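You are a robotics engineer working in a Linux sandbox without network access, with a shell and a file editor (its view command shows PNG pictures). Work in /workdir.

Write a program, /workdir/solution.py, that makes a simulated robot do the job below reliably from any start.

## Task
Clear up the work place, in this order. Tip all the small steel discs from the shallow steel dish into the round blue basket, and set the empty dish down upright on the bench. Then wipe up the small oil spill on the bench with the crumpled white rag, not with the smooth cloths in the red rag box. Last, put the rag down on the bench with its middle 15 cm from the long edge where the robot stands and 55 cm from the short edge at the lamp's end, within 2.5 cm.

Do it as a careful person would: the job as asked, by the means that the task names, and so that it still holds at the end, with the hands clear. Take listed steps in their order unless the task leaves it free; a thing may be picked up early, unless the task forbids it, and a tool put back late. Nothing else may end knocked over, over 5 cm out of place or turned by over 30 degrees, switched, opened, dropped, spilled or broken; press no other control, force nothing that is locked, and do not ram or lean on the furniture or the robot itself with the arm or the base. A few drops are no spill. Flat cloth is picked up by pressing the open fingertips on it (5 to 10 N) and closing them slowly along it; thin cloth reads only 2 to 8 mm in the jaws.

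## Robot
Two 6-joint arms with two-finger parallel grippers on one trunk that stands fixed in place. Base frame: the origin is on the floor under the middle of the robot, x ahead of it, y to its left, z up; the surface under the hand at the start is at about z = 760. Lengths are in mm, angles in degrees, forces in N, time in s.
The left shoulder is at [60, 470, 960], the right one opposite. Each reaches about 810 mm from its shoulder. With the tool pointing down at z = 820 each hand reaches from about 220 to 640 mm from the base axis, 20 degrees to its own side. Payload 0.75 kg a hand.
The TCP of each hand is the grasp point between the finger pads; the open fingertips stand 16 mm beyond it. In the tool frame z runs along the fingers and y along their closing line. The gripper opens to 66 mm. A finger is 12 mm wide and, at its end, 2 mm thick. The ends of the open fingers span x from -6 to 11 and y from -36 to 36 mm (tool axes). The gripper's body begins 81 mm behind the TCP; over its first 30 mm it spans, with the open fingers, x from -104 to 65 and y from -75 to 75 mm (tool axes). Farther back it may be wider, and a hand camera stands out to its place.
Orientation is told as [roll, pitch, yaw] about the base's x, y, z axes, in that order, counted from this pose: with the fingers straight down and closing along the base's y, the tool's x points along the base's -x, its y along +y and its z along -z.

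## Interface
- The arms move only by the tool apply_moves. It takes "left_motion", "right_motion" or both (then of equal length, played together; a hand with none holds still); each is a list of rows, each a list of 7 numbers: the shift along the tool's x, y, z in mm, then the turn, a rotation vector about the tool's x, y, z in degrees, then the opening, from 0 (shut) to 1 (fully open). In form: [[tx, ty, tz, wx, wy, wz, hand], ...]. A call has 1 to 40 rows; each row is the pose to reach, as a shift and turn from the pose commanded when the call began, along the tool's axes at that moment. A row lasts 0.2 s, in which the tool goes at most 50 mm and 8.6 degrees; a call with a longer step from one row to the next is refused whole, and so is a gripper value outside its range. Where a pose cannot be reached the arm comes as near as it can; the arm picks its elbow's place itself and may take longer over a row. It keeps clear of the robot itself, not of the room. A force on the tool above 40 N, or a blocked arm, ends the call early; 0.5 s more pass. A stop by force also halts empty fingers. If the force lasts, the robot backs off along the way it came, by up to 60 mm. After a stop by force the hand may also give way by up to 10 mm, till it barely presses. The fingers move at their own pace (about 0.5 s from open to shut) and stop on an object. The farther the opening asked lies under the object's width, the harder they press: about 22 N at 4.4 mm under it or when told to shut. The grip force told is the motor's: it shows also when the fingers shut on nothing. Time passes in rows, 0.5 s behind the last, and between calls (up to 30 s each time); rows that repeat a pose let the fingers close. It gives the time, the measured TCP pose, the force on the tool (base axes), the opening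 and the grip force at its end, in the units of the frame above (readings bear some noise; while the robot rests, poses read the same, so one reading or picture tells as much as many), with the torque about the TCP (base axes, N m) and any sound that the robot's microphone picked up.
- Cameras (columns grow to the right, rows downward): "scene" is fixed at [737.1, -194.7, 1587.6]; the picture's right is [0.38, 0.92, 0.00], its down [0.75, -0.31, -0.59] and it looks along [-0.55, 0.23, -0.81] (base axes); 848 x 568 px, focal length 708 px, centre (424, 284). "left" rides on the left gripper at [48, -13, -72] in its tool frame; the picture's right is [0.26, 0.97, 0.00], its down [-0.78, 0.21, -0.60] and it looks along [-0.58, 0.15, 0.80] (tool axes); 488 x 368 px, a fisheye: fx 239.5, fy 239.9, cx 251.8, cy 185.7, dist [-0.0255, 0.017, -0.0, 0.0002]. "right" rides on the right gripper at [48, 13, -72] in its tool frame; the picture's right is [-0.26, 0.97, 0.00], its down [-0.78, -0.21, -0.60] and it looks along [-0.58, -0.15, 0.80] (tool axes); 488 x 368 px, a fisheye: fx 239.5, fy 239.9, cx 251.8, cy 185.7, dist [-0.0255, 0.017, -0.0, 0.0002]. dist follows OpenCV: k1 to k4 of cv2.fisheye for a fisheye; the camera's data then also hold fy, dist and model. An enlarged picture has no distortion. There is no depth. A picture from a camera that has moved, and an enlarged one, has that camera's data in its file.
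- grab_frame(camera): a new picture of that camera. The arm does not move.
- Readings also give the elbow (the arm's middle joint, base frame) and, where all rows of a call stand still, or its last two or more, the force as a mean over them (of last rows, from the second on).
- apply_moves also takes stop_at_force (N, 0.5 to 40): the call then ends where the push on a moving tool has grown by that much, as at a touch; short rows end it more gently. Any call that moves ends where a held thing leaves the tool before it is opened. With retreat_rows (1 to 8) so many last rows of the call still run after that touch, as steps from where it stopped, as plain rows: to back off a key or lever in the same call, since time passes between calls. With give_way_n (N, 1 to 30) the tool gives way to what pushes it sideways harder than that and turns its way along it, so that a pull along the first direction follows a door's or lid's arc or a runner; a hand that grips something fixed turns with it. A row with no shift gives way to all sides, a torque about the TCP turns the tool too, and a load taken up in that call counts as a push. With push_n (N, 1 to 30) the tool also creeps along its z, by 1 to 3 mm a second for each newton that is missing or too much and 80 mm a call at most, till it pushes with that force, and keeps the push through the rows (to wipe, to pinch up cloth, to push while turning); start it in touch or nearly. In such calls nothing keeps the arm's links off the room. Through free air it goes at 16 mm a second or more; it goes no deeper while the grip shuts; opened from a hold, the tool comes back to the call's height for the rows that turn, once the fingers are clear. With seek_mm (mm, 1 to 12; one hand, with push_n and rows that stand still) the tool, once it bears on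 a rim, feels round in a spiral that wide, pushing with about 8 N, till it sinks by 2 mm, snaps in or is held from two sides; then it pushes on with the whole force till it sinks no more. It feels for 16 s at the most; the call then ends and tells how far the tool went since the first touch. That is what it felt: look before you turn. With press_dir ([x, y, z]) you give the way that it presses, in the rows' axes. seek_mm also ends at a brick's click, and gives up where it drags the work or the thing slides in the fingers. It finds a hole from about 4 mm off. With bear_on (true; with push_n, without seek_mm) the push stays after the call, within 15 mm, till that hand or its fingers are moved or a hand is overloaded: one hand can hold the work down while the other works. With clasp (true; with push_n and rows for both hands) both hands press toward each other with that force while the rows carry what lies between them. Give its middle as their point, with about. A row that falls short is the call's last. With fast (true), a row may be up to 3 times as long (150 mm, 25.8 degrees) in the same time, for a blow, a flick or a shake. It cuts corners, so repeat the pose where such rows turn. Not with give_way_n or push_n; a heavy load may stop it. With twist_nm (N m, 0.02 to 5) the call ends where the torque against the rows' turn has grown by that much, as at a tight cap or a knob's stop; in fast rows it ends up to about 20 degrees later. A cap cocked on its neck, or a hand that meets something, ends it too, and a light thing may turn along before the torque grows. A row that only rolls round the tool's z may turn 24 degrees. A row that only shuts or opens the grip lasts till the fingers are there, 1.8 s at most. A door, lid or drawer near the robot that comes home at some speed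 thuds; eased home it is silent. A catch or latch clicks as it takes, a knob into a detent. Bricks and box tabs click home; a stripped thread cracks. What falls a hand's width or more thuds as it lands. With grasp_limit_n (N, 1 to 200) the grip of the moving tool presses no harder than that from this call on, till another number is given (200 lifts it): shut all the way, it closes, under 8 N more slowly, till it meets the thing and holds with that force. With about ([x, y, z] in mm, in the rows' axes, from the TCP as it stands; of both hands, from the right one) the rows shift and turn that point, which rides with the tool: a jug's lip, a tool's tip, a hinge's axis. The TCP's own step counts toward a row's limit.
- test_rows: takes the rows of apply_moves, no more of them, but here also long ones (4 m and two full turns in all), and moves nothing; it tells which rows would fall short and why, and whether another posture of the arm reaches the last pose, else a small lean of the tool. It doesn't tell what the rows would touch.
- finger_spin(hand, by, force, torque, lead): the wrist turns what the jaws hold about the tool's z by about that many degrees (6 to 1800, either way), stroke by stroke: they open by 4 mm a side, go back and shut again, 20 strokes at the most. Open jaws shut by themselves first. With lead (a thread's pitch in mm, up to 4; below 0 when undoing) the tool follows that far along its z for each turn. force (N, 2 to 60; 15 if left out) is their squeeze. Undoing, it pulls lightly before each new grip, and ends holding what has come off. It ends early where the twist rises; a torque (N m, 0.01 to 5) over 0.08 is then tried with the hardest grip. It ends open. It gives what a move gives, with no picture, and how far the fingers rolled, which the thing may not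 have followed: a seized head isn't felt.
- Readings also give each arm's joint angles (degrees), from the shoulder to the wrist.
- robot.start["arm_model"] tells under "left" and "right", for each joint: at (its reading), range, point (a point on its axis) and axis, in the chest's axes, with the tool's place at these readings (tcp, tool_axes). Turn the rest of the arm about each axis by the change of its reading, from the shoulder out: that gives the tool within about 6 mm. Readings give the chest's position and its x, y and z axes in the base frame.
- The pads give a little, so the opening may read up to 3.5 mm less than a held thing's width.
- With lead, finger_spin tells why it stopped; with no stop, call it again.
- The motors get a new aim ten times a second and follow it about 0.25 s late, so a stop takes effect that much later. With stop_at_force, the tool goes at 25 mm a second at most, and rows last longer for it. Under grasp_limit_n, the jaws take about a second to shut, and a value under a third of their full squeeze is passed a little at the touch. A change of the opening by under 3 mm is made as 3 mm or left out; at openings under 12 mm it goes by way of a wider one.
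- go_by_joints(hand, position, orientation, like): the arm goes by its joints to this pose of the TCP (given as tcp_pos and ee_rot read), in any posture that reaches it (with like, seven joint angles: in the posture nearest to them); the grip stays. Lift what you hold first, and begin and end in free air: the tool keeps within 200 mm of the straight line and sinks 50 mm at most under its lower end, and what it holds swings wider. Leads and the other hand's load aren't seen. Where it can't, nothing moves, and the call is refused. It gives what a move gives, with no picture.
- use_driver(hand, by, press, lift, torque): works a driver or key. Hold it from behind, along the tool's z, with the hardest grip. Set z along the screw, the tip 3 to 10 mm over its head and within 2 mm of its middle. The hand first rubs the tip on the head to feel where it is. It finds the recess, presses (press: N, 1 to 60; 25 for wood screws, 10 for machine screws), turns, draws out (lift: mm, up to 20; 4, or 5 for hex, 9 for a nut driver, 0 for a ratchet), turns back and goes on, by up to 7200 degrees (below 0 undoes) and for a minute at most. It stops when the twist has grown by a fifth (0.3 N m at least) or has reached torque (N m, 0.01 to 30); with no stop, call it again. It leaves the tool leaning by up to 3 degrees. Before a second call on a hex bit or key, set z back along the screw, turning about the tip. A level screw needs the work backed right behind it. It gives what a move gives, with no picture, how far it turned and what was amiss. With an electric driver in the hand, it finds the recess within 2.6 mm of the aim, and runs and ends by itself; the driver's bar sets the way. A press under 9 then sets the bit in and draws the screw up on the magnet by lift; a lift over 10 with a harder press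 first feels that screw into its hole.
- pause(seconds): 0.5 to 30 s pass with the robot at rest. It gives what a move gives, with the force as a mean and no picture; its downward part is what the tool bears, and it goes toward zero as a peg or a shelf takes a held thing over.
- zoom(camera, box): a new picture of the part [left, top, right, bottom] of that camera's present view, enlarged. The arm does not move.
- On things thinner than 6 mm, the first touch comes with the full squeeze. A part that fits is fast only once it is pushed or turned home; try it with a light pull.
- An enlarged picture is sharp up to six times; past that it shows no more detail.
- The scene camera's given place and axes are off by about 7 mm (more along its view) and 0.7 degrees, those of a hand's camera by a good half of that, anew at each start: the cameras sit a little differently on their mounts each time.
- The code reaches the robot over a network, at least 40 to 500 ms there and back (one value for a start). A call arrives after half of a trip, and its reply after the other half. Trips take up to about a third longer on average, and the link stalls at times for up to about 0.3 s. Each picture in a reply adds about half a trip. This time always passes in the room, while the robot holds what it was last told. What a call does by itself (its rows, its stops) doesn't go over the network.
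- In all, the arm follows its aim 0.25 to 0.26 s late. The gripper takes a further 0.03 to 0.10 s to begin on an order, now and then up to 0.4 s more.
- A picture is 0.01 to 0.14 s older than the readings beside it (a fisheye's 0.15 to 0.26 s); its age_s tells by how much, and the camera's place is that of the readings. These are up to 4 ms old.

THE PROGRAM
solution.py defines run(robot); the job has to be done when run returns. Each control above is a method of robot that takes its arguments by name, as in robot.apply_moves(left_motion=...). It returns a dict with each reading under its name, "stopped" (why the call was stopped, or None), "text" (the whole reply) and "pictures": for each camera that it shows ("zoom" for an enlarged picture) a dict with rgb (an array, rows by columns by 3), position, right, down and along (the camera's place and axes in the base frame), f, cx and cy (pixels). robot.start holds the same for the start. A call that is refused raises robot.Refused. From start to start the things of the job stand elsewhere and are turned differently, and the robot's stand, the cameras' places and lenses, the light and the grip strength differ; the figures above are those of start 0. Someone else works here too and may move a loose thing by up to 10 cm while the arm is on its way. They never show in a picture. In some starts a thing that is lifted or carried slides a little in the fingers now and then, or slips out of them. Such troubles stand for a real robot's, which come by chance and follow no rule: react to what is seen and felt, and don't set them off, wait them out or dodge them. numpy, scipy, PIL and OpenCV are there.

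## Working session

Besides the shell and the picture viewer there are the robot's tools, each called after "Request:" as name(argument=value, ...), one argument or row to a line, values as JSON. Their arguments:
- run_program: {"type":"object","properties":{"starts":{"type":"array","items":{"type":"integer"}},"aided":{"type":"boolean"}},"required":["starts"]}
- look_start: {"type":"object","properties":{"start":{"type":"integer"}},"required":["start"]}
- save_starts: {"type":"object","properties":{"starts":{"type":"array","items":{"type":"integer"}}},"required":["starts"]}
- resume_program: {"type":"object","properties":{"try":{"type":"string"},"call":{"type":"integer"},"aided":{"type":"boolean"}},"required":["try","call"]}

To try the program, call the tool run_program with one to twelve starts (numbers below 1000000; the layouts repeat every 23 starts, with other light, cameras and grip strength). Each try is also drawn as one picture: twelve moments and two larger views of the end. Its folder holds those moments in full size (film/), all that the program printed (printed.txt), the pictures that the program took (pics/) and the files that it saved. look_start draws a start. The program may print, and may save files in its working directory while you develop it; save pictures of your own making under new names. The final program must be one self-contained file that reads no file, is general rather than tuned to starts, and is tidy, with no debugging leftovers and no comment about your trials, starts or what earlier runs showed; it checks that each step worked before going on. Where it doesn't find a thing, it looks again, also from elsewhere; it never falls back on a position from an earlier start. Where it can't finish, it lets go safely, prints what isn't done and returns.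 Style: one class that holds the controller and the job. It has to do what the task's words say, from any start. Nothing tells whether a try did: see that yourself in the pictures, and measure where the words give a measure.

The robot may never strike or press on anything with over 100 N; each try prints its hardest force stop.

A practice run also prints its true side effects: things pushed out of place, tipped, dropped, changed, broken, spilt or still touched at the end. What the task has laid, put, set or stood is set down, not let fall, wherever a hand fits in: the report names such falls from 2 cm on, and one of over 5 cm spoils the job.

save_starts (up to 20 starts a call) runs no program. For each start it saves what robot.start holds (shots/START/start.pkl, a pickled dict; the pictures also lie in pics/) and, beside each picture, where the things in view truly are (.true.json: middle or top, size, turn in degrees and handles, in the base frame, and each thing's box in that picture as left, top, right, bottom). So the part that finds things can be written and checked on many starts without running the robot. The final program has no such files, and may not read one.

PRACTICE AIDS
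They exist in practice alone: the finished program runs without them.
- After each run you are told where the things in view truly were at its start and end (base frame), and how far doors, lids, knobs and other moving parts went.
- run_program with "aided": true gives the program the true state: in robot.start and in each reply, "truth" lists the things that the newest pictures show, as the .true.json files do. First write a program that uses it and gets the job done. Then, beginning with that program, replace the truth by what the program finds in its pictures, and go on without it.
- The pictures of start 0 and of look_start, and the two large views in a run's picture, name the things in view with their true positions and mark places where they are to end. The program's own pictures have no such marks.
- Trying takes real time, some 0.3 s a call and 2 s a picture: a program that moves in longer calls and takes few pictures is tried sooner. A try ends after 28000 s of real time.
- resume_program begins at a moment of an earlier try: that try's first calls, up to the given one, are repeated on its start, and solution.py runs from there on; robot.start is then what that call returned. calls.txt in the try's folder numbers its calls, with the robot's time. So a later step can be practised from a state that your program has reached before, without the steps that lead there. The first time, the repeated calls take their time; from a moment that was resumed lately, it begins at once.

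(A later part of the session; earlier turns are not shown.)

View /workdir/dev/m0.png

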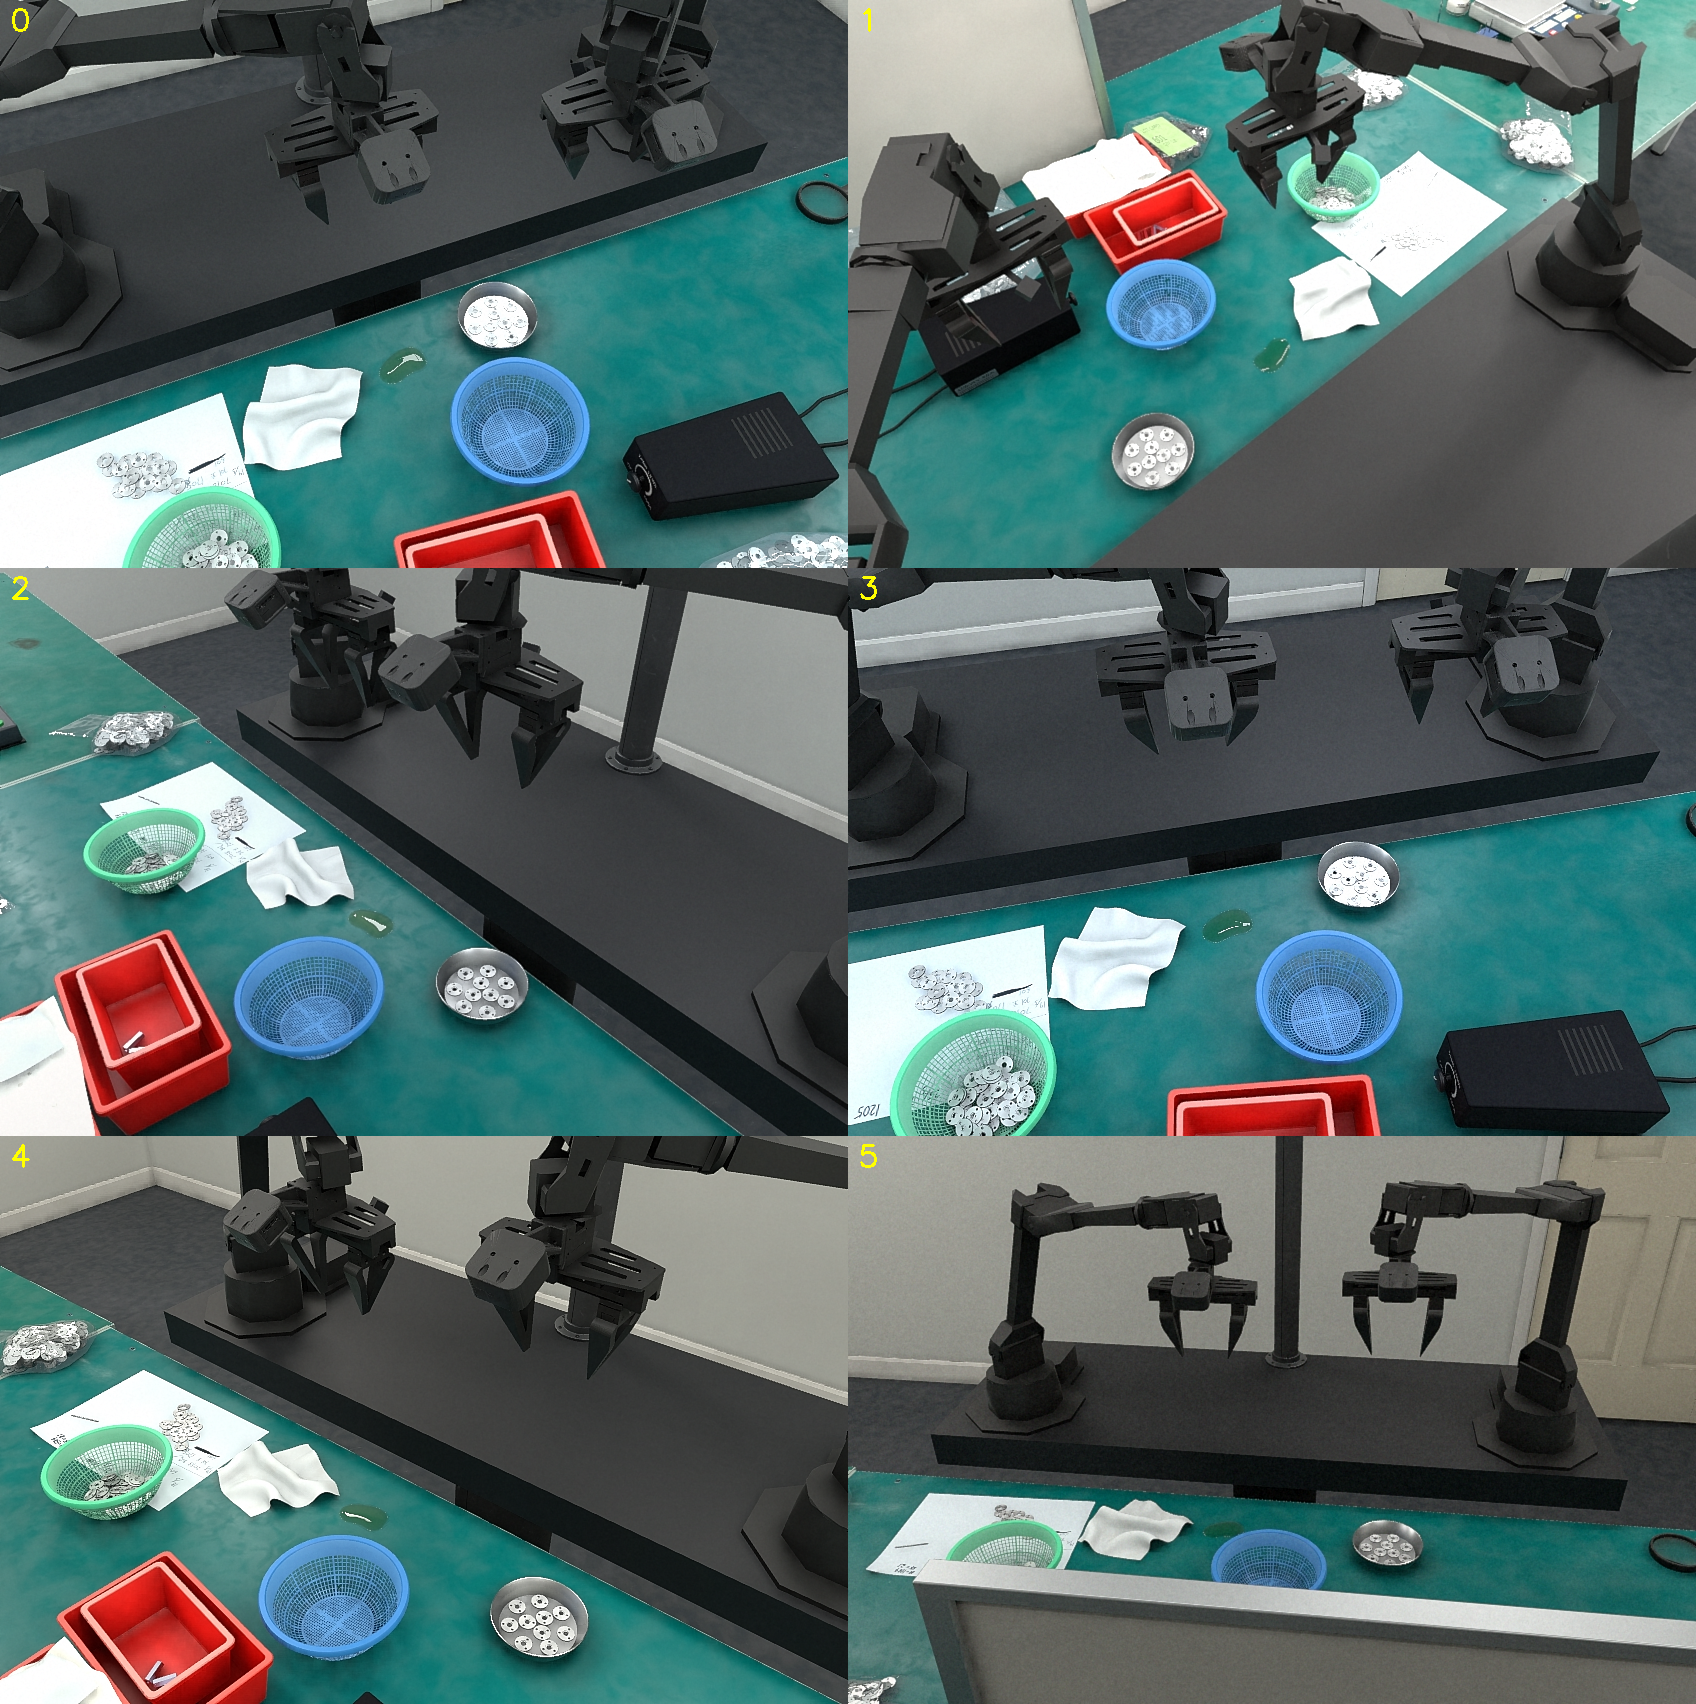

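View /workdir/dev/m6.png

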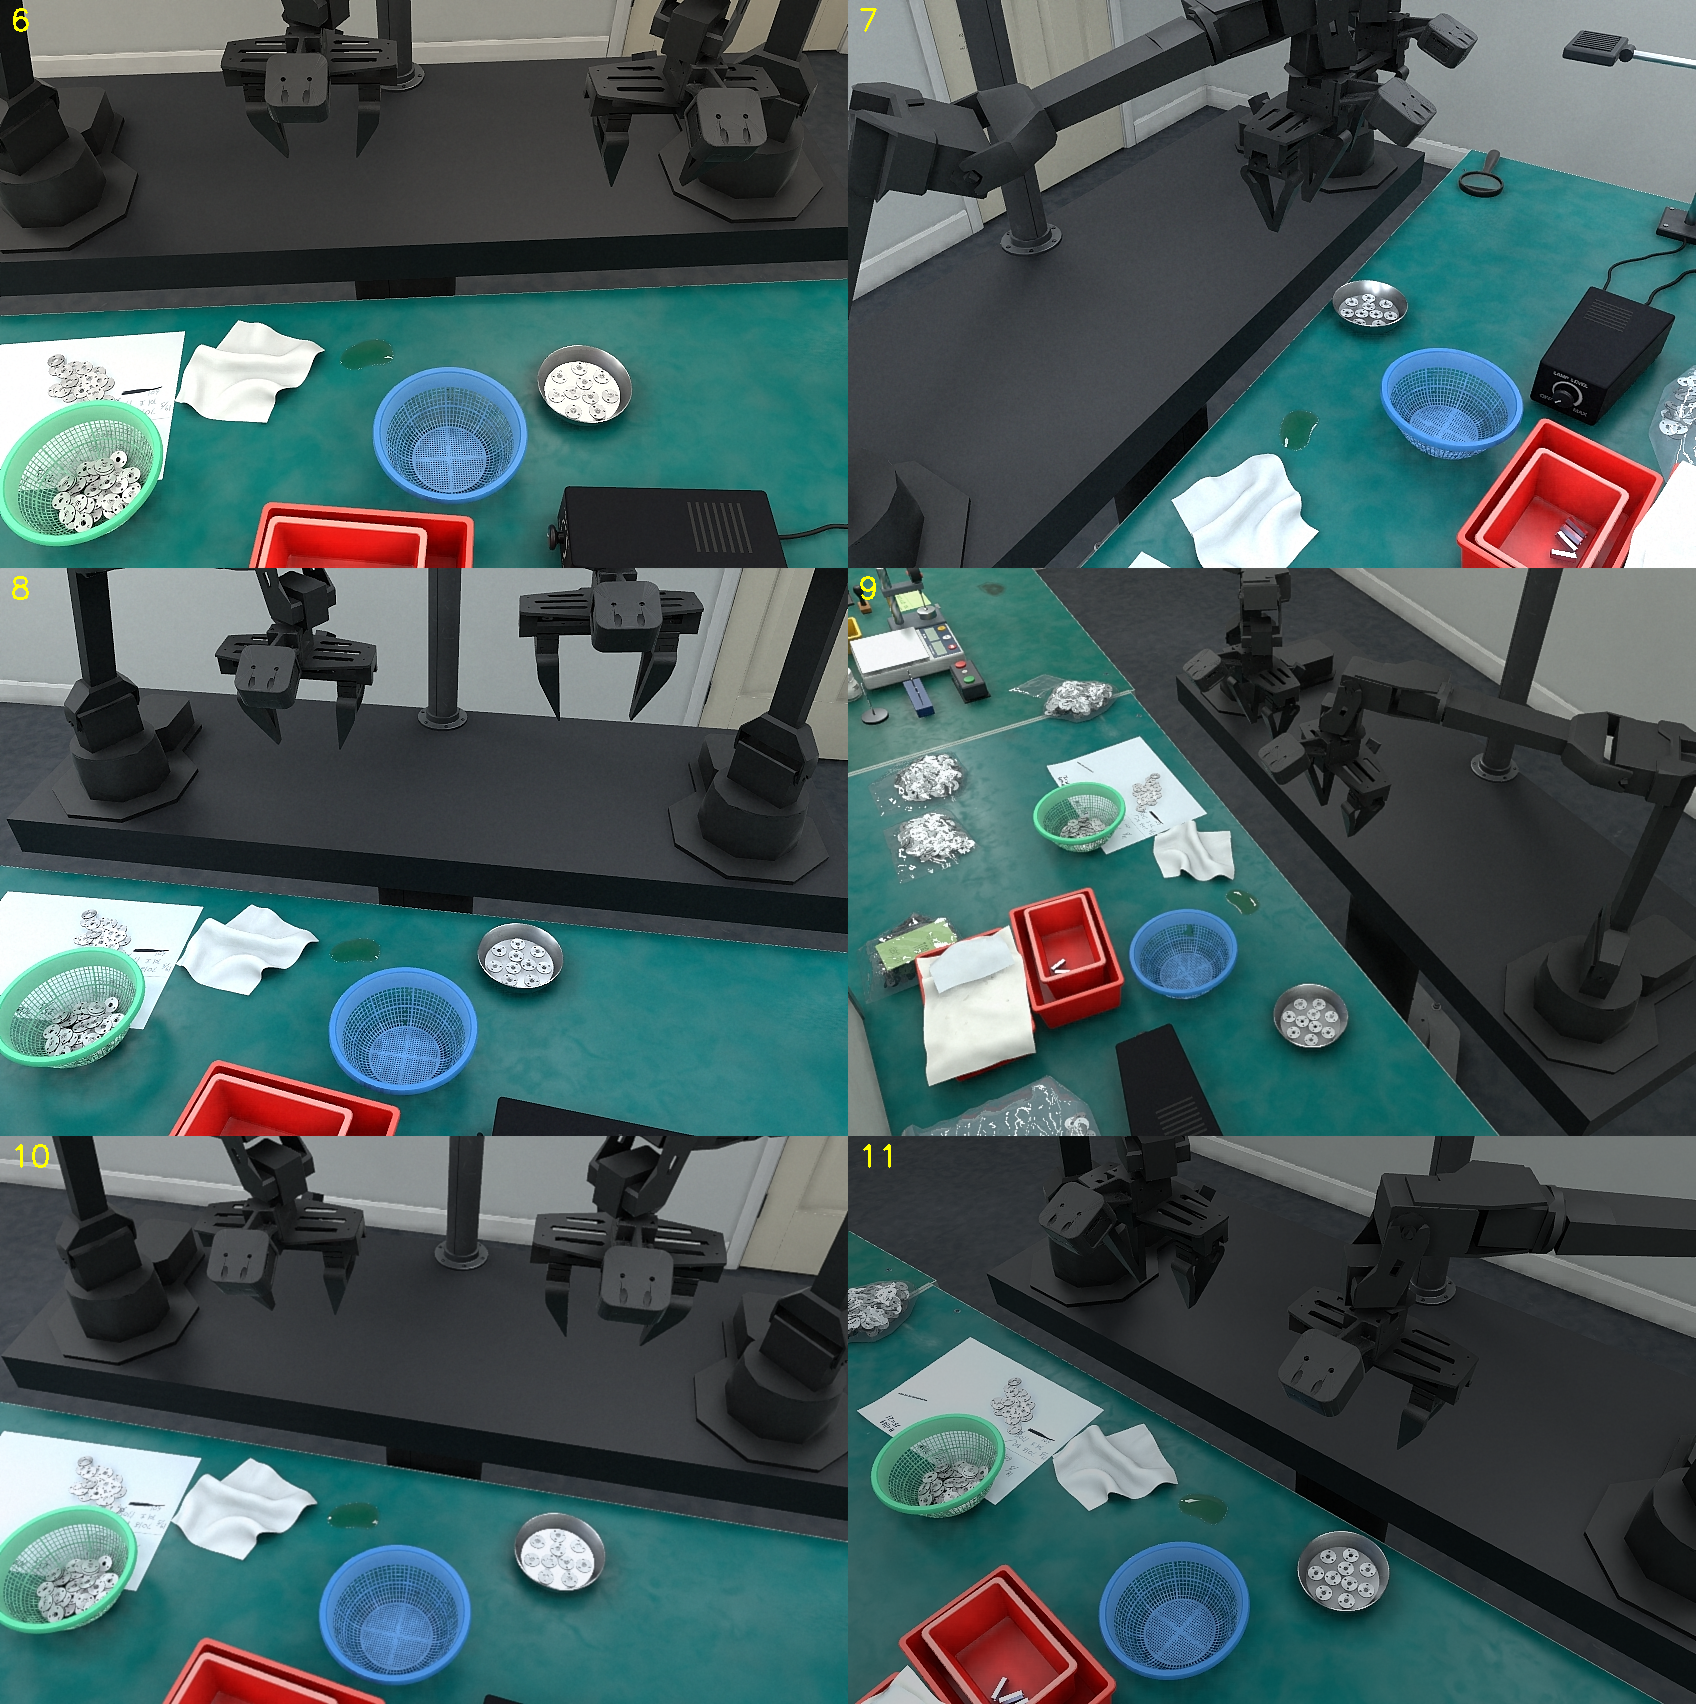

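```bash
cd /workdir && python3 - <<'E'
import cv2,numpy as np,json
ims=[]
for s in [0,5,9,12,14,18]:
    for c in ['right','left']:
        im=cv2.imread(f'/workdir/shots/{s}/pics/000_{c}.png'); cv2.putText(im,f'{s}{c}',(10,30),0,1,(0,255,255),2); ims.append(im)
cv2.imwrite(f'/workdir/dev/h.png',np.vstack([np.hstack(ims[i:i+4]) for i in (0,4,8)]))
for s in [1,9,12,14,21,24,26]:
  for c in ['scene','left','right']:
    for x in json.load(open(f'shots/{s}/pics/000_{c}.true.json'))['things']:
        if x['name'] not in ('sample disc','passed disc','dimmer dial','lamp dimmer','steel sample dish','blue basket','white rag'): print(s,c,x)
E
```

```text
1 scene {'name': 'green bench top', 'top': [635.0, -650.0, 760.0], 'size': [2900.0, 830.0], 'yaw': -90.0}
1 left {'name': 'green bench top', 'top': [635.0, -650.0, 760.0], 'size': [2900.0, 830.0], 'yaw': -90.0}
1 right {'name': 'green bench top', 'top': [635.0, -650.0, 760.0], 'size': [2900.0, 830.0], 'yaw': -90.0}
9 scene {'name': 'green bench top', 'top': [685.0, -600.0, 760.0], 'size': [2900.0, 830.0], 'yaw': -90.0}
9 scene {'name': 'steel disc', 'centre': [370.0, -319.0, 761.0], 'size': [20.0, 20.0, 2.0], 'yaw': -67.0, 'tilt': 0, 'foot_top_z': [760.0, 762.0], 'box': [299, 232, 309, 238]}
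9 left {'name': 'green bench top', 'top': [685.0, -600.0, 760.0], 'size': [2900.0, 830.0], 'yaw': -90.0}
9 left {'name': 'steel disc', 'centre': [370.0, -319.0, 761.0], 'size': [20.0, 20.0, 2.0], 'yaw': -67.0, 'tilt': 0, 'foot_top_z': [760.0, 762.0], 'box': [29, 71, 38, 84]}
9 right {'name': 'green bench top', 'top': [685.0, -600.0, 760.0], 'size': [2900.0, 830.0], 'yaw': -90.0}
9 right {'name': 'steel disc', 'centre': [370.0, -319.0, 761.0], 'size': [20.0, 20.0, 2.0], 'yaw': -67.0, 'tilt': 0, 'foot_top_z': [760.0, 762.0], 'box': [122, 153, 131, 161]}
12 scene {'name': 'green bench top', 'top': [735.0, -650.0, 760.0], 'size': [2900.0, 830.0], 'yaw': -90.0}
12 left {'name': 'green bench top', 'top': [735.0, -650.0, 760.0], 'size': [2900.0, 830.0], 'yaw': -90.0}
12 right {'name': 'green bench top', 'top': [735.0, -650.0, 760.0], 'size': [2900.0, 830.0], 'yaw': -90.0}
14 scene {'name': 'small red box', 'centre': [594.0, -22.0, 798.0], 'size': [154.0, 97.0, 66.0], 'yaw': -98.0, 'tilt': 0, 'foot_top_z': [765.0, 831.0], 'box': [502, 469, 664, 568]}
14 scene {'name': 'green basket', 'centre': [468.0, -293.0, 793.0], 'size': [166.0, 166.0, 66.0], 'yaw': -78.0, 'tilt': 0, 'foot_top_z': [760.0, 826.0]}
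14 left {'name': 'small red box', 'centre': [594.0, -22.0, 798.0], 'size': [154.0, 97.0, 66.0], 'yaw': -98.0, 'tilt': 0, 'foot_top_z': [765.0, 831.0]}
14 left {'name': 'green basket', 'centre': [468.0, -293.0, 793.0], 'size': [166.0, 166.0, 66.0], 'yaw': -78.0, 'tilt': 0, 'foot_top_z': [760.0, 826.0], 'box': [0, 69, 59, 148]}
14 right {'name': 'small red box', 'centre': [594.0, -22.0, 798.0], 'size': [154.0, 97.0, 66.0], 'yaw': -98.0, 'tilt': 0, 'foot_top_z': [765.0, 831.0], 'box': [270, 210, 351, 256]}
14 right {'name': 'green basket', 'centre': [468.0, -293.0, 793.0], 'size': [166.0, 166.0, 66.0], 'yaw': -78.0, 'tilt': 0, 'foot_top_z': [760.0, 826.0], 'box': [130, 175, 201, 243]}
21 scene {'name': 'green bench top', 'top': [635.0, -600.0, 760.0], 'size': [2900.0, 830.0], 'yaw': -90.0}
21 scene {'name': 'small red box', 'centre': [594.0, -22.0, 798.0], 'size': [154.0, 97.0, 66.0], 'yaw': -98.0, 'tilt': 0, 'foot_top_z': [765.0, 831.0], 'box': [310, 258, 411, 302]}
21 scene {'name': 'large red box', 'centre': [599.0, -5.0, 795.0], 'size': [207.0, 133.0, 70.0], 'yaw': -98.0, 'tilt': 0, 'foot_top_z': [760.0, 830.0], 'box': [281, 252, 419, 338]}
21 left {'name': 'green bench top', 'top': [635.0, -600.0, 760.0], 'size': [2900.0, 830.0], 'yaw': -90.0}
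21 left {'name': 'small red box', 'centre': [594.0, -22.0, 798.0], 'size': [154.0, 97.0, 66.0], 'yaw': -98.0, 'tilt': 0, 'foot_top_z': [765.0, 831.0]}
21 left {'name': 'large red box', 'centre': [599.0, -5.0, 795.0], 'size': [207.0, 133.0, 70.0], 'yaw': -98.0, 'tilt': 0, 'foot_top_z': [760.0, 830.0], 'box': [126, 175, 159, 227]}
21 right {'name': 'green bench top', 'top': [635.0, -600.0, 760.0], 'size': [2900.0, 830.0], 'yaw': -90.0}
21 right {'name': 'small red box', 'centre': [594.0, -22.0, 798.0], 'size': [154.0, 97.0, 66.0], 'yaw': -98.0, 'tilt': 0, 'foot_top_z': [765.0, 831.0], 'box': [248, 203, 329, 248]}
21 right {'name': 'large red box', 'centre': [599.0, -5.0, 795.0], 'size': [207.0, 133.0, 70.0], 'yaw': -98.0, 'tilt': 0, 'foot_top_z': [760.0, 830.0], 'box': [243, 186, 350, 254]}
24 scene {'name': 'small red box', 'centre': [594.0, -72.0, 798.0], 'size': [154.0, 97.0, 66.0], 'yaw': -98.0, 'tilt': 0, 'foot_top_z': [765.0, 831.0], 'box': [457, 506, 628, 568]}
24 scene {'name': 'large red box', 'centre': [599.0, -55.0, 795.0], 'size': [207.0, 133.0, 70.0], 'yaw': -98.0, 'tilt': 0, 'foot_top_z': [760.0, 830.0], 'box': [443, 478, 676, 568]}
24 left {'name': 'small red box', 'centre': [594.0, -72.0, 798.0], 'size': [154.0, 97.0, 66.0], 'yaw': -98.0, 'tilt': 0, 'foot_top_z': [765.0, 831.0], 'box': [137, 188, 155, 222]}
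24 left {'name': 'large red box', 'centre': [599.0, -55.0, 795.0], 'size': [207.0, 133.0, 70.0], 'yaw': -98.0, 'tilt': 0, 'foot_top_z': [760.0, 830.0], 'box': [135, 178, 175, 234]}
24 right {'name': 'small red box', 'centre': [594.0, -72.0, 798.0], 'size': [154.0, 97.0, 66.0], 'yaw': -98.0, 'tilt': 0, 'foot_top_z': [765.0, 831.0], 'box': [252, 202, 331, 247]}
24 right {'name': 'large red box', 'centre': [599.0, -55.0, 795.0], 'size': [207.0, 133.0, 70.0], 'yaw': -98.0, 'tilt': 0, 'foot_top_z': [760.0, 830.0], 'box': [245, 184, 353, 253]}
26 scene {'name': 'small red box', 'centre': [594.0, -72.0, 798.0], 'size': [154.0, 97.0, 66.0], 'yaw': -98.0, 'tilt': 0, 'foot_top_z': [765.0, 831.0], 'box': [470, 494, 652, 568]}
26 scene {'name': 'green basket', 'centre': [468.0, -343.0, 793.0], 'size': [166.0, 166.0, 66.0], 'yaw': -78.0, 'tilt': 0, 'foot_top_z': [760.0, 826.0], 'box': [165, 517, 325, 568]}
26 left {'name': 'small red box', 'centre': [594.0, -72.0, 798.0], 'size': [154.0, 97.0, 66.0], 'yaw': -98.0, 'tilt': 0, 'foot_top_z': [765.0, 831.0], 'box': [121, 213, 161, 252]}
26 left {'name': 'green basket', 'centre': [468.0, -343.0, 793.0], 'size': [166.0, 166.0, 66.0], 'yaw': -78.0, 'tilt': 0, 'foot_top_z': [760.0, 826.0], 'box': [0, 115, 55, 163]}
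26 right {'name': 'small red box', 'centre': [594.0, -72.0, 798.0], 'size': [154.0, 97.0, 66.0], 'yaw': -98.0, 'tilt': 0, 'foot_top_z': [765.0, 831.0], 'box': [259, 213, 340, 256]}
26 right {'name': 'green basket', 'centre': [468.0, -343.0, 793.0], 'size': [166.0, 166.0, 66.0], 'yaw': -78.0, 'tilt': 0, 'foot_top_z': [760.0, 826.0], 'box': [116, 177, 193, 242]}
```

View /workdir/dev/h.png

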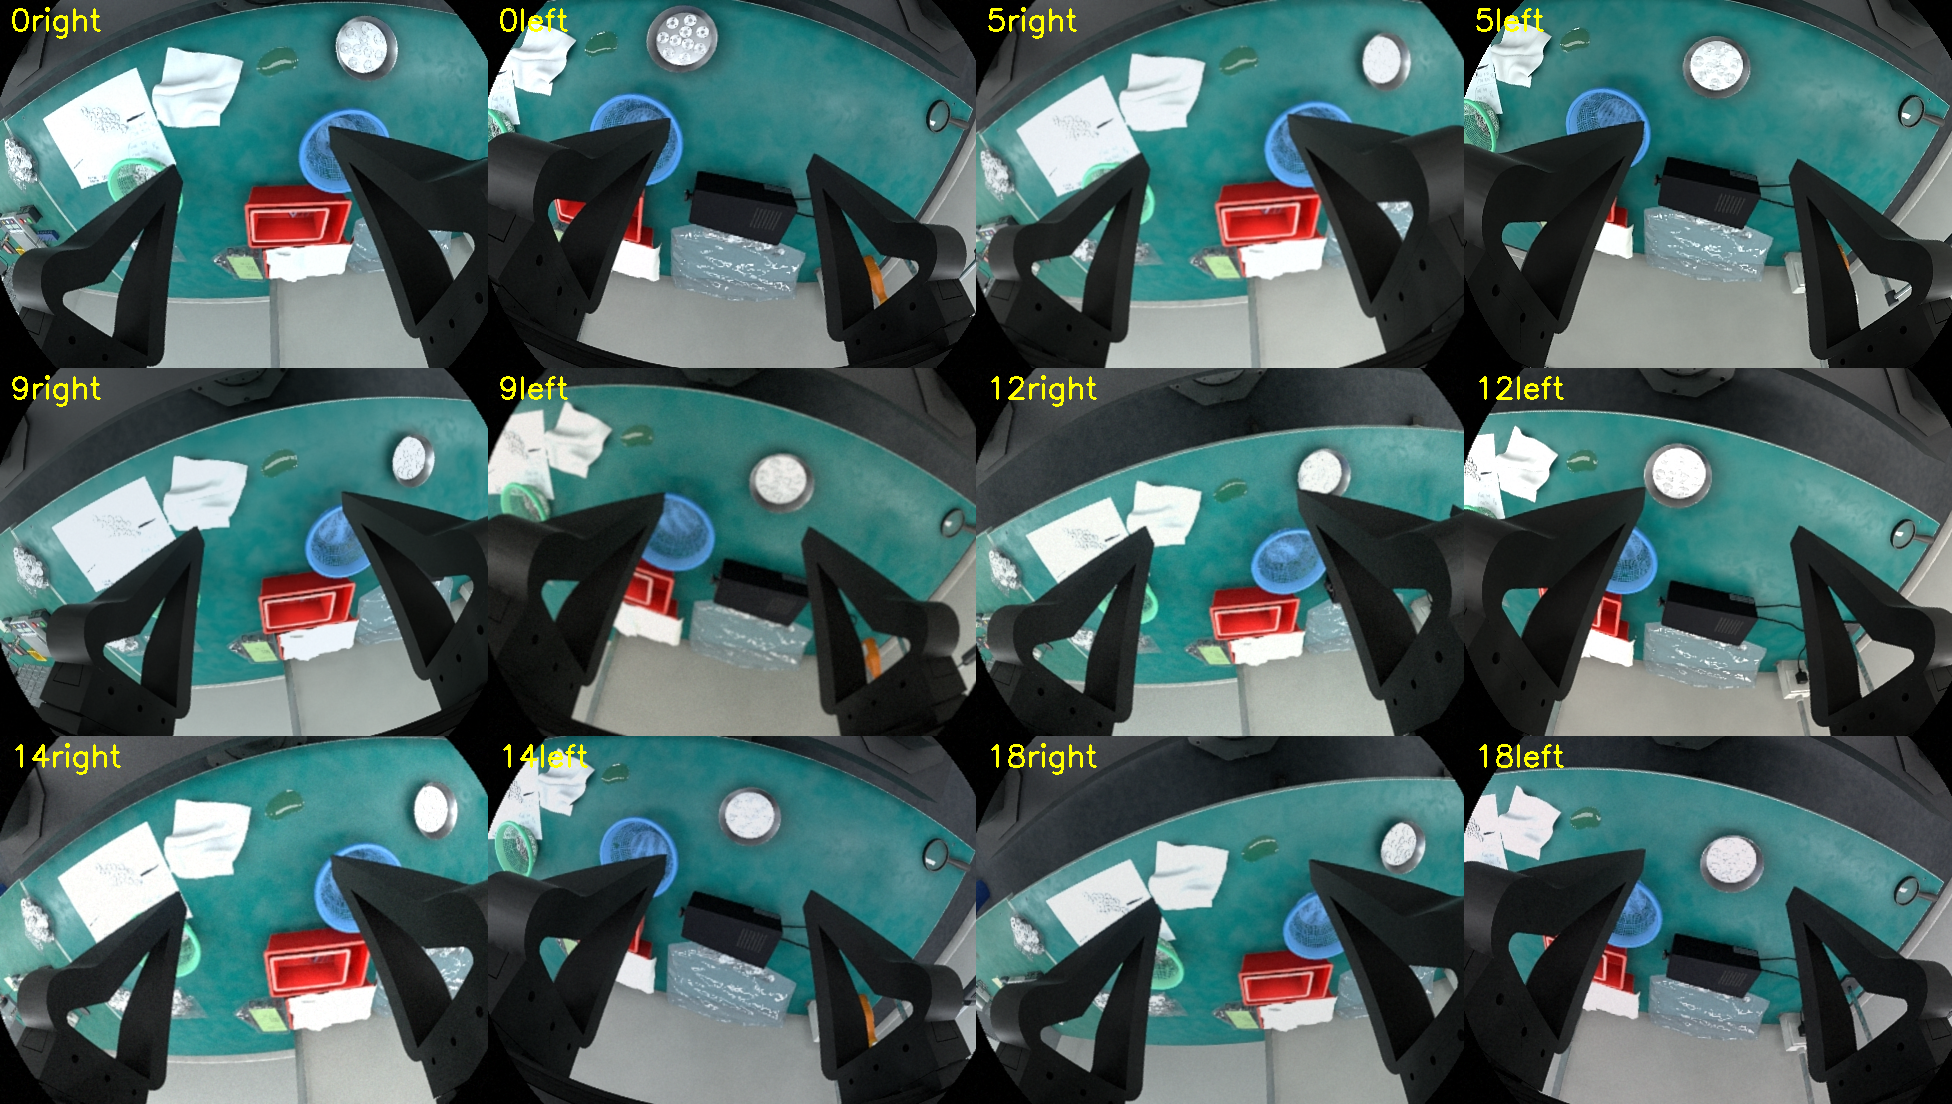

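```bash
cd /workdir && cat > dev/geo.py <<'E'
import numpy as np, cv2, json, pickle
from scipy.spatial.transform import Rotation as Rot
class Cam:
    def __init__(s,p):
        s.rgb=p.get('rgb'); s.pos=np.array(p['position'],float)
        R=np.array([p['right'],p['down'],p['along']],float).T
        u,_,vt=np.linalg.svd(R); s.R=u@vt
        s.fx=p['f']; s.fy=p.get('fy',p['f']); s.cx=p['cx']; s.cy=p['cy']
        s.fish=p.get('model')=='fisheye'; s.k=np.array(p.get('dist',[0,0,0,0]),float)
    def proj(s,P):
        c=(np.asarray(P,float)-s.pos)@s.R
        if s.fish:
            r=np.hypot(c[...,0],c[...,1])+1e-12; th=np.arctan2(r,c[...,2]); t2=th*th
            td=th*(1+t2*(s.k[0]+t2*(s.k[1]+t2*(s.k[2]+t2*s.k[3]))))
            x=c[...,0]/r*td; y=c[...,1]/r*td
        else:
            z=np.where(c[...,2]>1,c[...,2],1e-3); x=c[...,0]/z; y=c[...,1]/z
        return np.stack([s.fx*x+s.cx,s.fy*y+s.cy],-1)
    def ray(s,uv):
        uv=np.asarray(uv,float); x=(uv[...,0]-s.cx)/s.fx; y=(uv[...,1]-s.cy)/s.fy
        if s.fish:
            td=np.hypot(x,y)+1e-12; th=td.copy()
            for _ in range(8):
                t2=th*th; th=td/(1+t2*(s.k[0]+t2*(s.k[1]+t2*(s.k[2]+t2*s.k[3]))))
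            d=np.stack([x/td*np.sin(th),y/td*np.sin(th),np.cos(th)],-1)
        else:
            d=np.stack([x,y,np.ones_like(x)],-1); d/=np.linalg.norm(d,axis=-1,keepdims=True)
        return d@s.R.T
    def hit(s,uv,z):
        d=s.ray(uv); return s.pos+d*((z-s.pos[2])/d[...,2])[...,None]
    def top(s,x0,x1,y0,y1,z=760,res=1.0):
        # rows: x increasing downward ; cols: y increasing to the right
        X,Y=np.meshgrid(np.arange(x0,x1,res),np.arange(y0,y1,res),indexing='ij')
        uv=s.proj(np.stack([X,Y,np.full_like(X,z)],-1)).astype(np.float32)
        return cv2.remap(s.rgb,uv[...,0],uv[...,1],cv2.INTER_LINEAR)
def load(s): return pickle.load(open(f'/workdir/shots/{s}/start.pkl','rb'))
def truth(s,c): return json.load(open(f'/workdir/shots/{s}/pics/000_{c}.true.json'))['things']
def save(n,im): cv2.imwrite(n,im[...,::-1] if im.ndim==3 else im)
E
cat > dev/camerr.py <<'E'
from geo import *
from scipy.optimize import least_squares
import copy
np.set_printoptions(precision=1,suppress=True)
for s in range(24):
    d=load(s); out=f'{s:2d}'
    for c in ['scene','left','right']:
        cam=Cam(d['pictures'][c]); P=[];U=[]
        for t in truth(s,c):
            if 'box' in t and 'disc' in t['name']:
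                b=t['box']; P.append(t['centre']); U.append([(b[0]+b[2])/2,(b[1]+b[3])/2])
        if not P: out+=' none'; continue
        P=np.array(P);U=np.array(U)
        out+=f' | {c} n={len(P)} dpx={np.mean(cam.proj(P)-U,0)} dmm={np.mean(cam.hit(U,765)-P,0)[:2]}'
    print(out)
ims=[]
for s in [0,7,9]:
    d=load(s)
    for c in ['scene','left']:
        im=Cam(d['pictures'][c]).top(100,800,-500,1000,res=1.5).copy()
        o={0:(0,0),7:(0,0),9:(50,50)}[s]
        for x in (195,220): cv2.line(im,(0,int((x+o[0]-100)/1.5)),(1000,int((x+o[0]-100)/1.5)),(255,255,0),1)
        for y in (800,820): cv2.line(im,(int((y+o[1]+500)/1.5),0),(int((y+o[1]+500)/1.5),600),(255,255,0),1)
        ims.append(im)
save('t.png',np.vstack([np.hstack(ims[i:i+2]) for i in (0,2,4)]))
E
cd dev && python3 camerr.py
```

```text
 0 | scene n=11 dpx=[-6.5  3.6] dmm=[-1.8 10.4] | left n=11 dpx=[17.  -5.3] dmm=[ 15.3 -29.1] | right n=10 dpx=[-3.9 -0.8] dmm=[2.  7.1]
 1 | scene n=10 dpx=[ 2.3 -5.1] dmm=[-4.2  6.5] | left n=10 dpx=[-11.1 -12.5] dmm=[16.7 21.6] | right n=10 dpx=[ 6.3 12.1] dmm=[-23.7 -10.4]
 2 | scene n=10 dpx=[-5.5  8.2] dmm=[-14.4  -4.8] | left n=11 dpx=[ 0.6 -6. ] dmm=[11.1  0.6] | right n=10 dpx=[10.6 -6.2] dmm=[  9.8 -22.5]
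 3 | scene n=10 dpx=[-2.5  5.2] dmm=[-7.9  5.9] | left n=10 dpx=[ -0.7 -11.2] dmm=[17.9  5.4] | right n=10 dpx=[-6.3 -4.2] dmm=[ 8.  10.8]
 4 | scene n=10 dpx=[-3.   0.1] dmm=[-2.1  2.7] | left n=10 dpx=[ -1.  -11.5] dmm=[20.   7.6] | right n=10 dpx=[-5.5  5.5] dmm=[-10.   13.9]
 5 | scene n=10 dpx=[-3.7 -1.1] dmm=[2.1 5.8] | left n=10 dpx=[-2.  12.3] dmm=[-22.2  -2.3] | right n=10 dpx=[7.5 3.9] dmm=[ -8.2 -17.2]
 6 | scene n=10 dpx=[-5.8 -0.6] dmm=[1.1 6.8] | left n=10 dpx=[-12.6  -3.1] dmm=[ 0.3 20.8] | right n=10 dpx=[-0.5 11.1] dmm=[-21.8   1.5]
 7 | scene n=10 dpx=[18.1 -1.2] dmm=[-21.2 -17.2] | left n=11 dpx=[2.8 3.6] dmm=[-4.4 -7.4] | right n=10 dpx=[ -5.8 -15. ] dmm=[27.6  9.5]
 8 | scene n=12 dpx=[-1.   1.6] dmm=[-3.3  0.7] | left n=12 dpx=[ 8.2 12.5] dmm=[-23.  -25.7] | right n=10 dpx=[-3.4 -9.2] dmm=[17.1  5.4]
 9 | scene n=11 dpx=[ 3.5 -8.7] dmm=[13.4 11.4] | left n=11 dpx=[-12.4   2.4] dmm=[-10.   22.2] | right n=11 dpx=[14.8 -2.3] dmm=[  1.3 -37.7]
10 | scene n=11 dpx=[ -1.6 -11.6] dmm=[16.3  3.8] | left n=11 dpx=[ 4.2 -3.1] dmm=[ 7.6 -6.6] | right n=10 dpx=[ 17.6 -19.7] dmm=[ 35.7 -43.7]
11 | scene n=10 dpx=[ 0.8 -4.8] dmm=[6.1 2.8] | left n=10 dpx=[-7.8  5.5] dmm=[-11.7   9.5] | right n=10 dpx=[-3.1  6.5] dmm=[-11.9   8.4]
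12 | scene n=10 dpx=[-15.5  -2.1] dmm=[ 9. 19.] | left n=10 dpx=[ 7.2 -5.4] dmm=[ 12.2 -10. ] | right n=10 dpx=[20.6 -7.8] dmm=[  9.4 -44.7]
13 | scene n=10 dpx=[ 2.1 -3.1] dmm=[ 2.2 -5.4] | left n=11 dpx=[18.   4.1] dmm=[ -2.1 -35.9] | right n=10 dpx=[-7.1 -7.6] dmm=[14.2 10.9]
14 | scene n=10 dpx=[-5.2  4.2] dmm=[ 1.6 10.8] | left n=10 dpx=[-9.2 -7.1] dmm=[ 8.6 19.5] | right n=10 dpx=[-7.5 -3. ] dmm=[ 6.7 19.4]
15 | scene n=11 dpx=[ 2.6 -9.4] dmm=[ 5.9 13.4] | left n=12 dpx=[-4.7 -1.5] dmm=[ 0.8 11.3] | right n=11 dpx=[-2.9 -2.8] dmm=[7.4 5.7]
16 | scene n=11 dpx=[-4.8 13.6] dmm=[-15.4  17.1] | left n=10 dpx=[-1.6 -5.8] dmm=[8.9 5. ] | right n=10 dpx=[ 4.  11.4] dmm=[-20.2  -4.4]
17 | scene n=10 dpx=[3.7 5.5] dmm=[-9.6  3.8] | left n=10 dpx=[-5.1  2.3] dmm=[-5.2  6.8] | right n=10 dpx=[2.6 1.3] dmm=[-2.8 -4.9]
18 | scene n=10 dpx=[4.3 6.7] dmm=[-11.7   0.5] | left n=10 dpx=[-0.8  9.8] dmm=[-18.6  -4.1] | right n=10 dpx=[-10.7   8.4] dmm=[-15.1  27.4]
19 | scene n=13 dpx=[12.5  4.8] dmm=[ -6.6 -17.7] | left n=12 dpx=[ 0.8 -0.4] dmm=[0.5 0.5] | right n=12 dpx=[-2.8 14.3] dmm=[-24.7  10.5]
20 | scene n=10 dpx=[-1.1 -8. ] dmm=[13.4 -2.2] | left n=10 dpx=[-17.5  -9.6] dmm=[10.5 31.9] | right n=10 dpx=[-4.4 10. ] dmm=[-17.6  11.9]
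21 | scene n=10 dpx=[ 1.6 -0.2] dmm=[0.6 1.9] | left n=10 dpx=[3.6 0.2] dmm=[ 1.4 -6.8] | right n=10 dpx=[9.  0.6] dmm=[ -2.3 -21.6]
22 | scene n=10 dpx=[-3.  -1.2] dmm=[2.7 3. ] | left n=10 dpx=[ -4.4 -18.2] dmm=[29.  15.9] | right n=10 dpx=[-8.1 12.5] dmm=[-23.9  21.5]
23 | scene n=11 dpx=[ 2.2 -5.9] dmm=[ 9.9 -3.1] | left n=11 dpx=[19.9 -5.4] dmm=[ 16.2 -36.9] | right n=10 dpx=[-5.3  4. ] dmm=[-6.2 11.1]
```

View /workdir/dev/t.png

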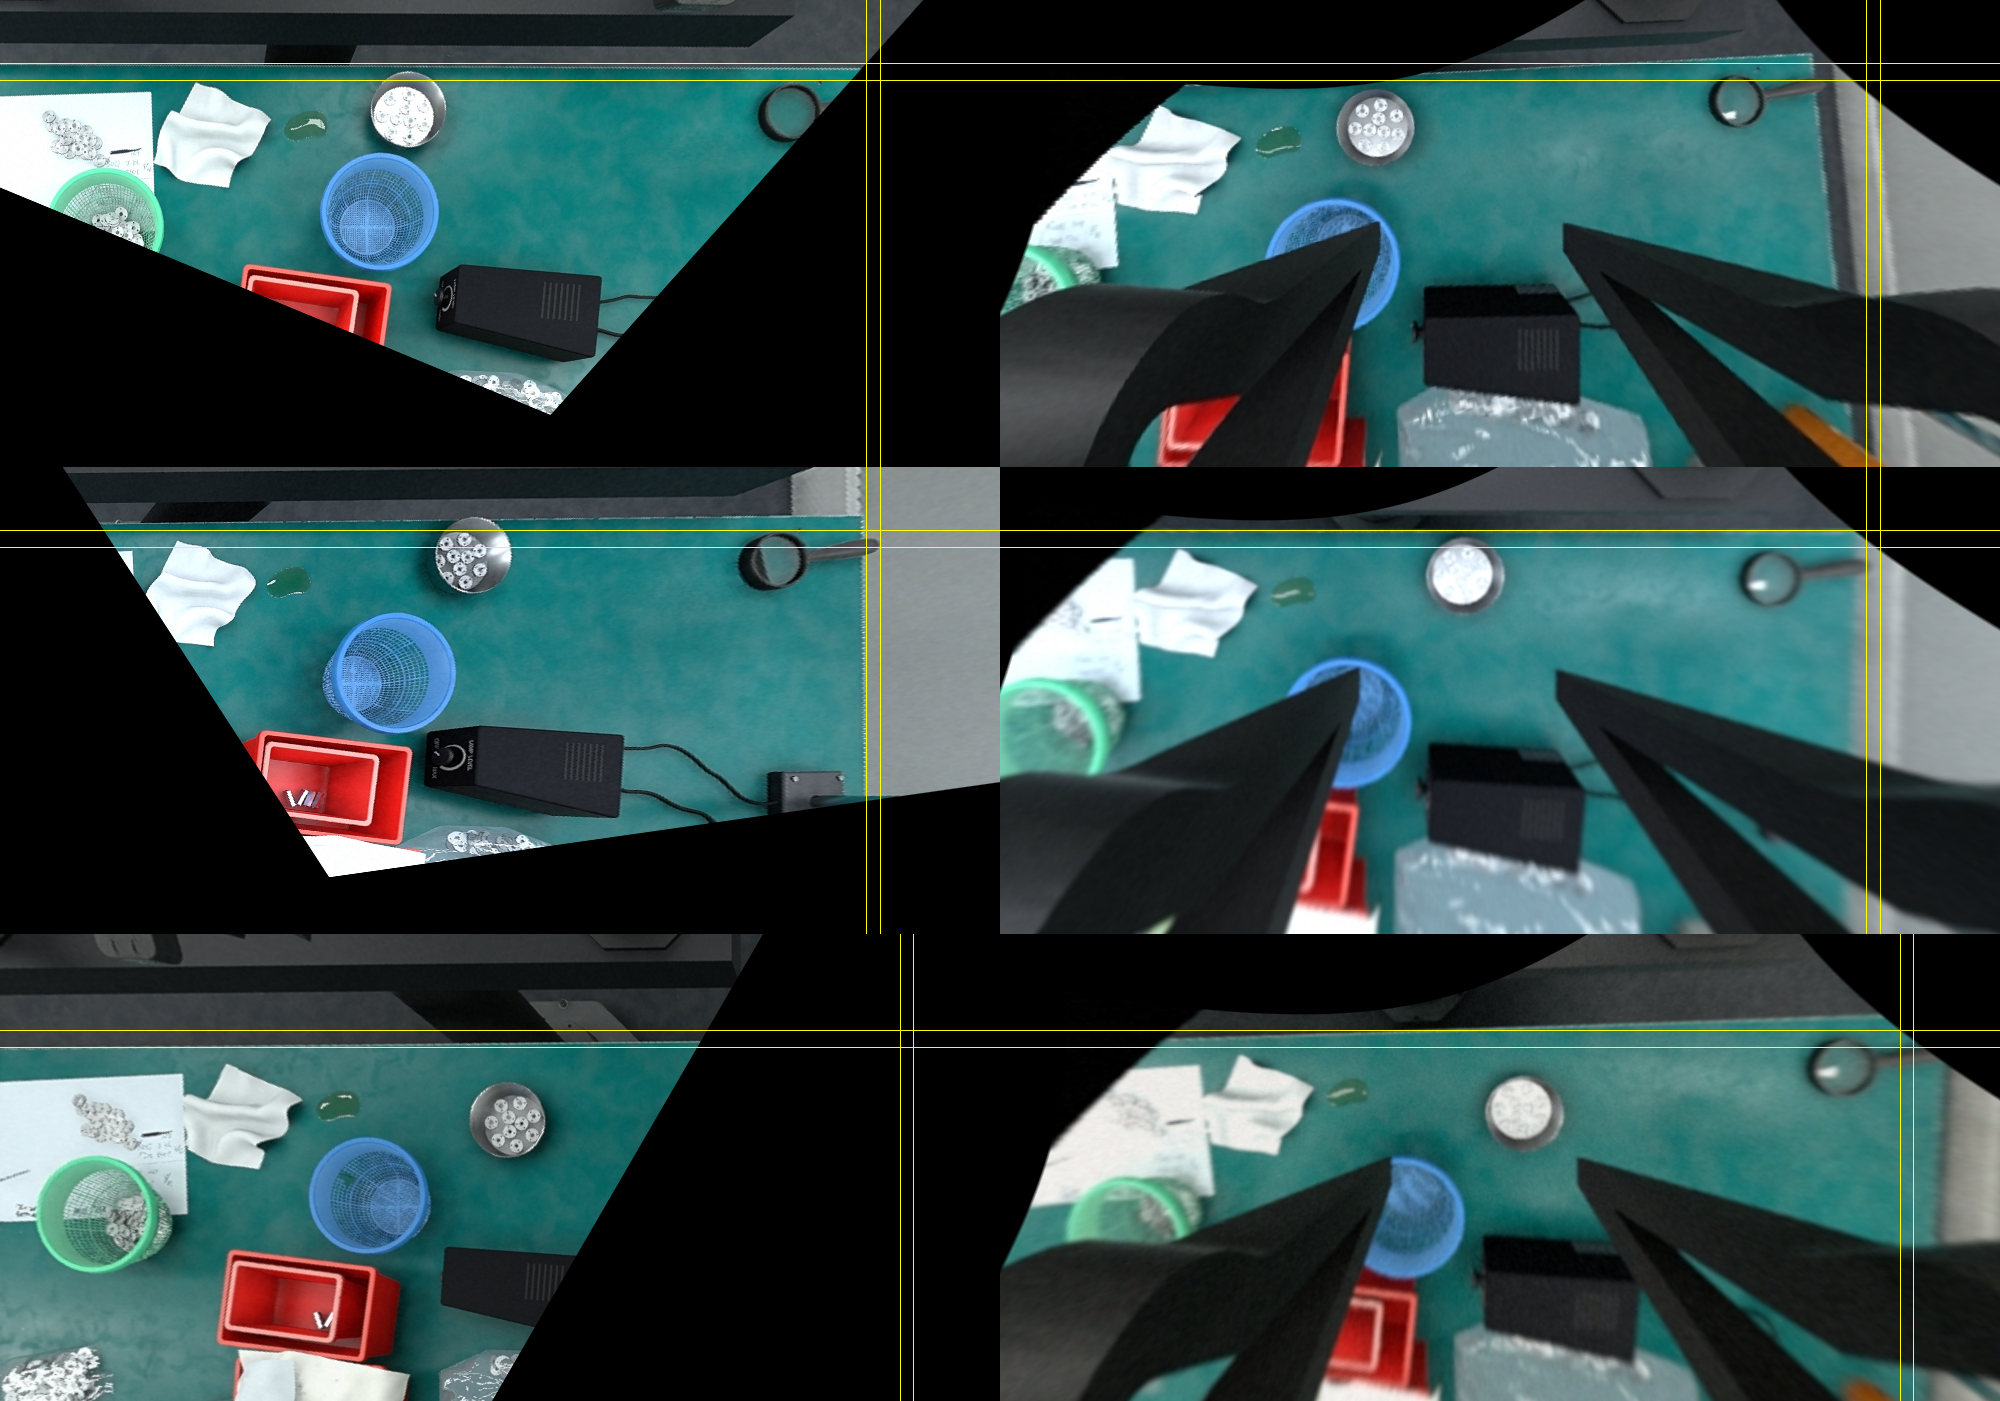

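```bash
cd /workdir/dev && python3 - <<'E'
from geo import *
L=[]
for s in range(40):
    c=Cam(load(s)['pictures']['scene'])
    uv=c.proj([450,700,1050]); 
    if 0<uv[0]<848 and 0<uv[1]<568: L.append(s)
print(L)
L=[25,31,34,35,21,27]
ims=[cv2.imread(f'/workdir/shots/{s}/pics/000_scene.png') for s in L]
for s,im in zip(L,ims): cv2.putText(im,str(s),(10,30),0,1,(0,255,255),2)
cv2.imwrite('t.png',np.vstack([np.hstack(ims[i:i+2]) for i in (0,2,4)]))
E
```

```text
[7, 25, 34, 35]
```

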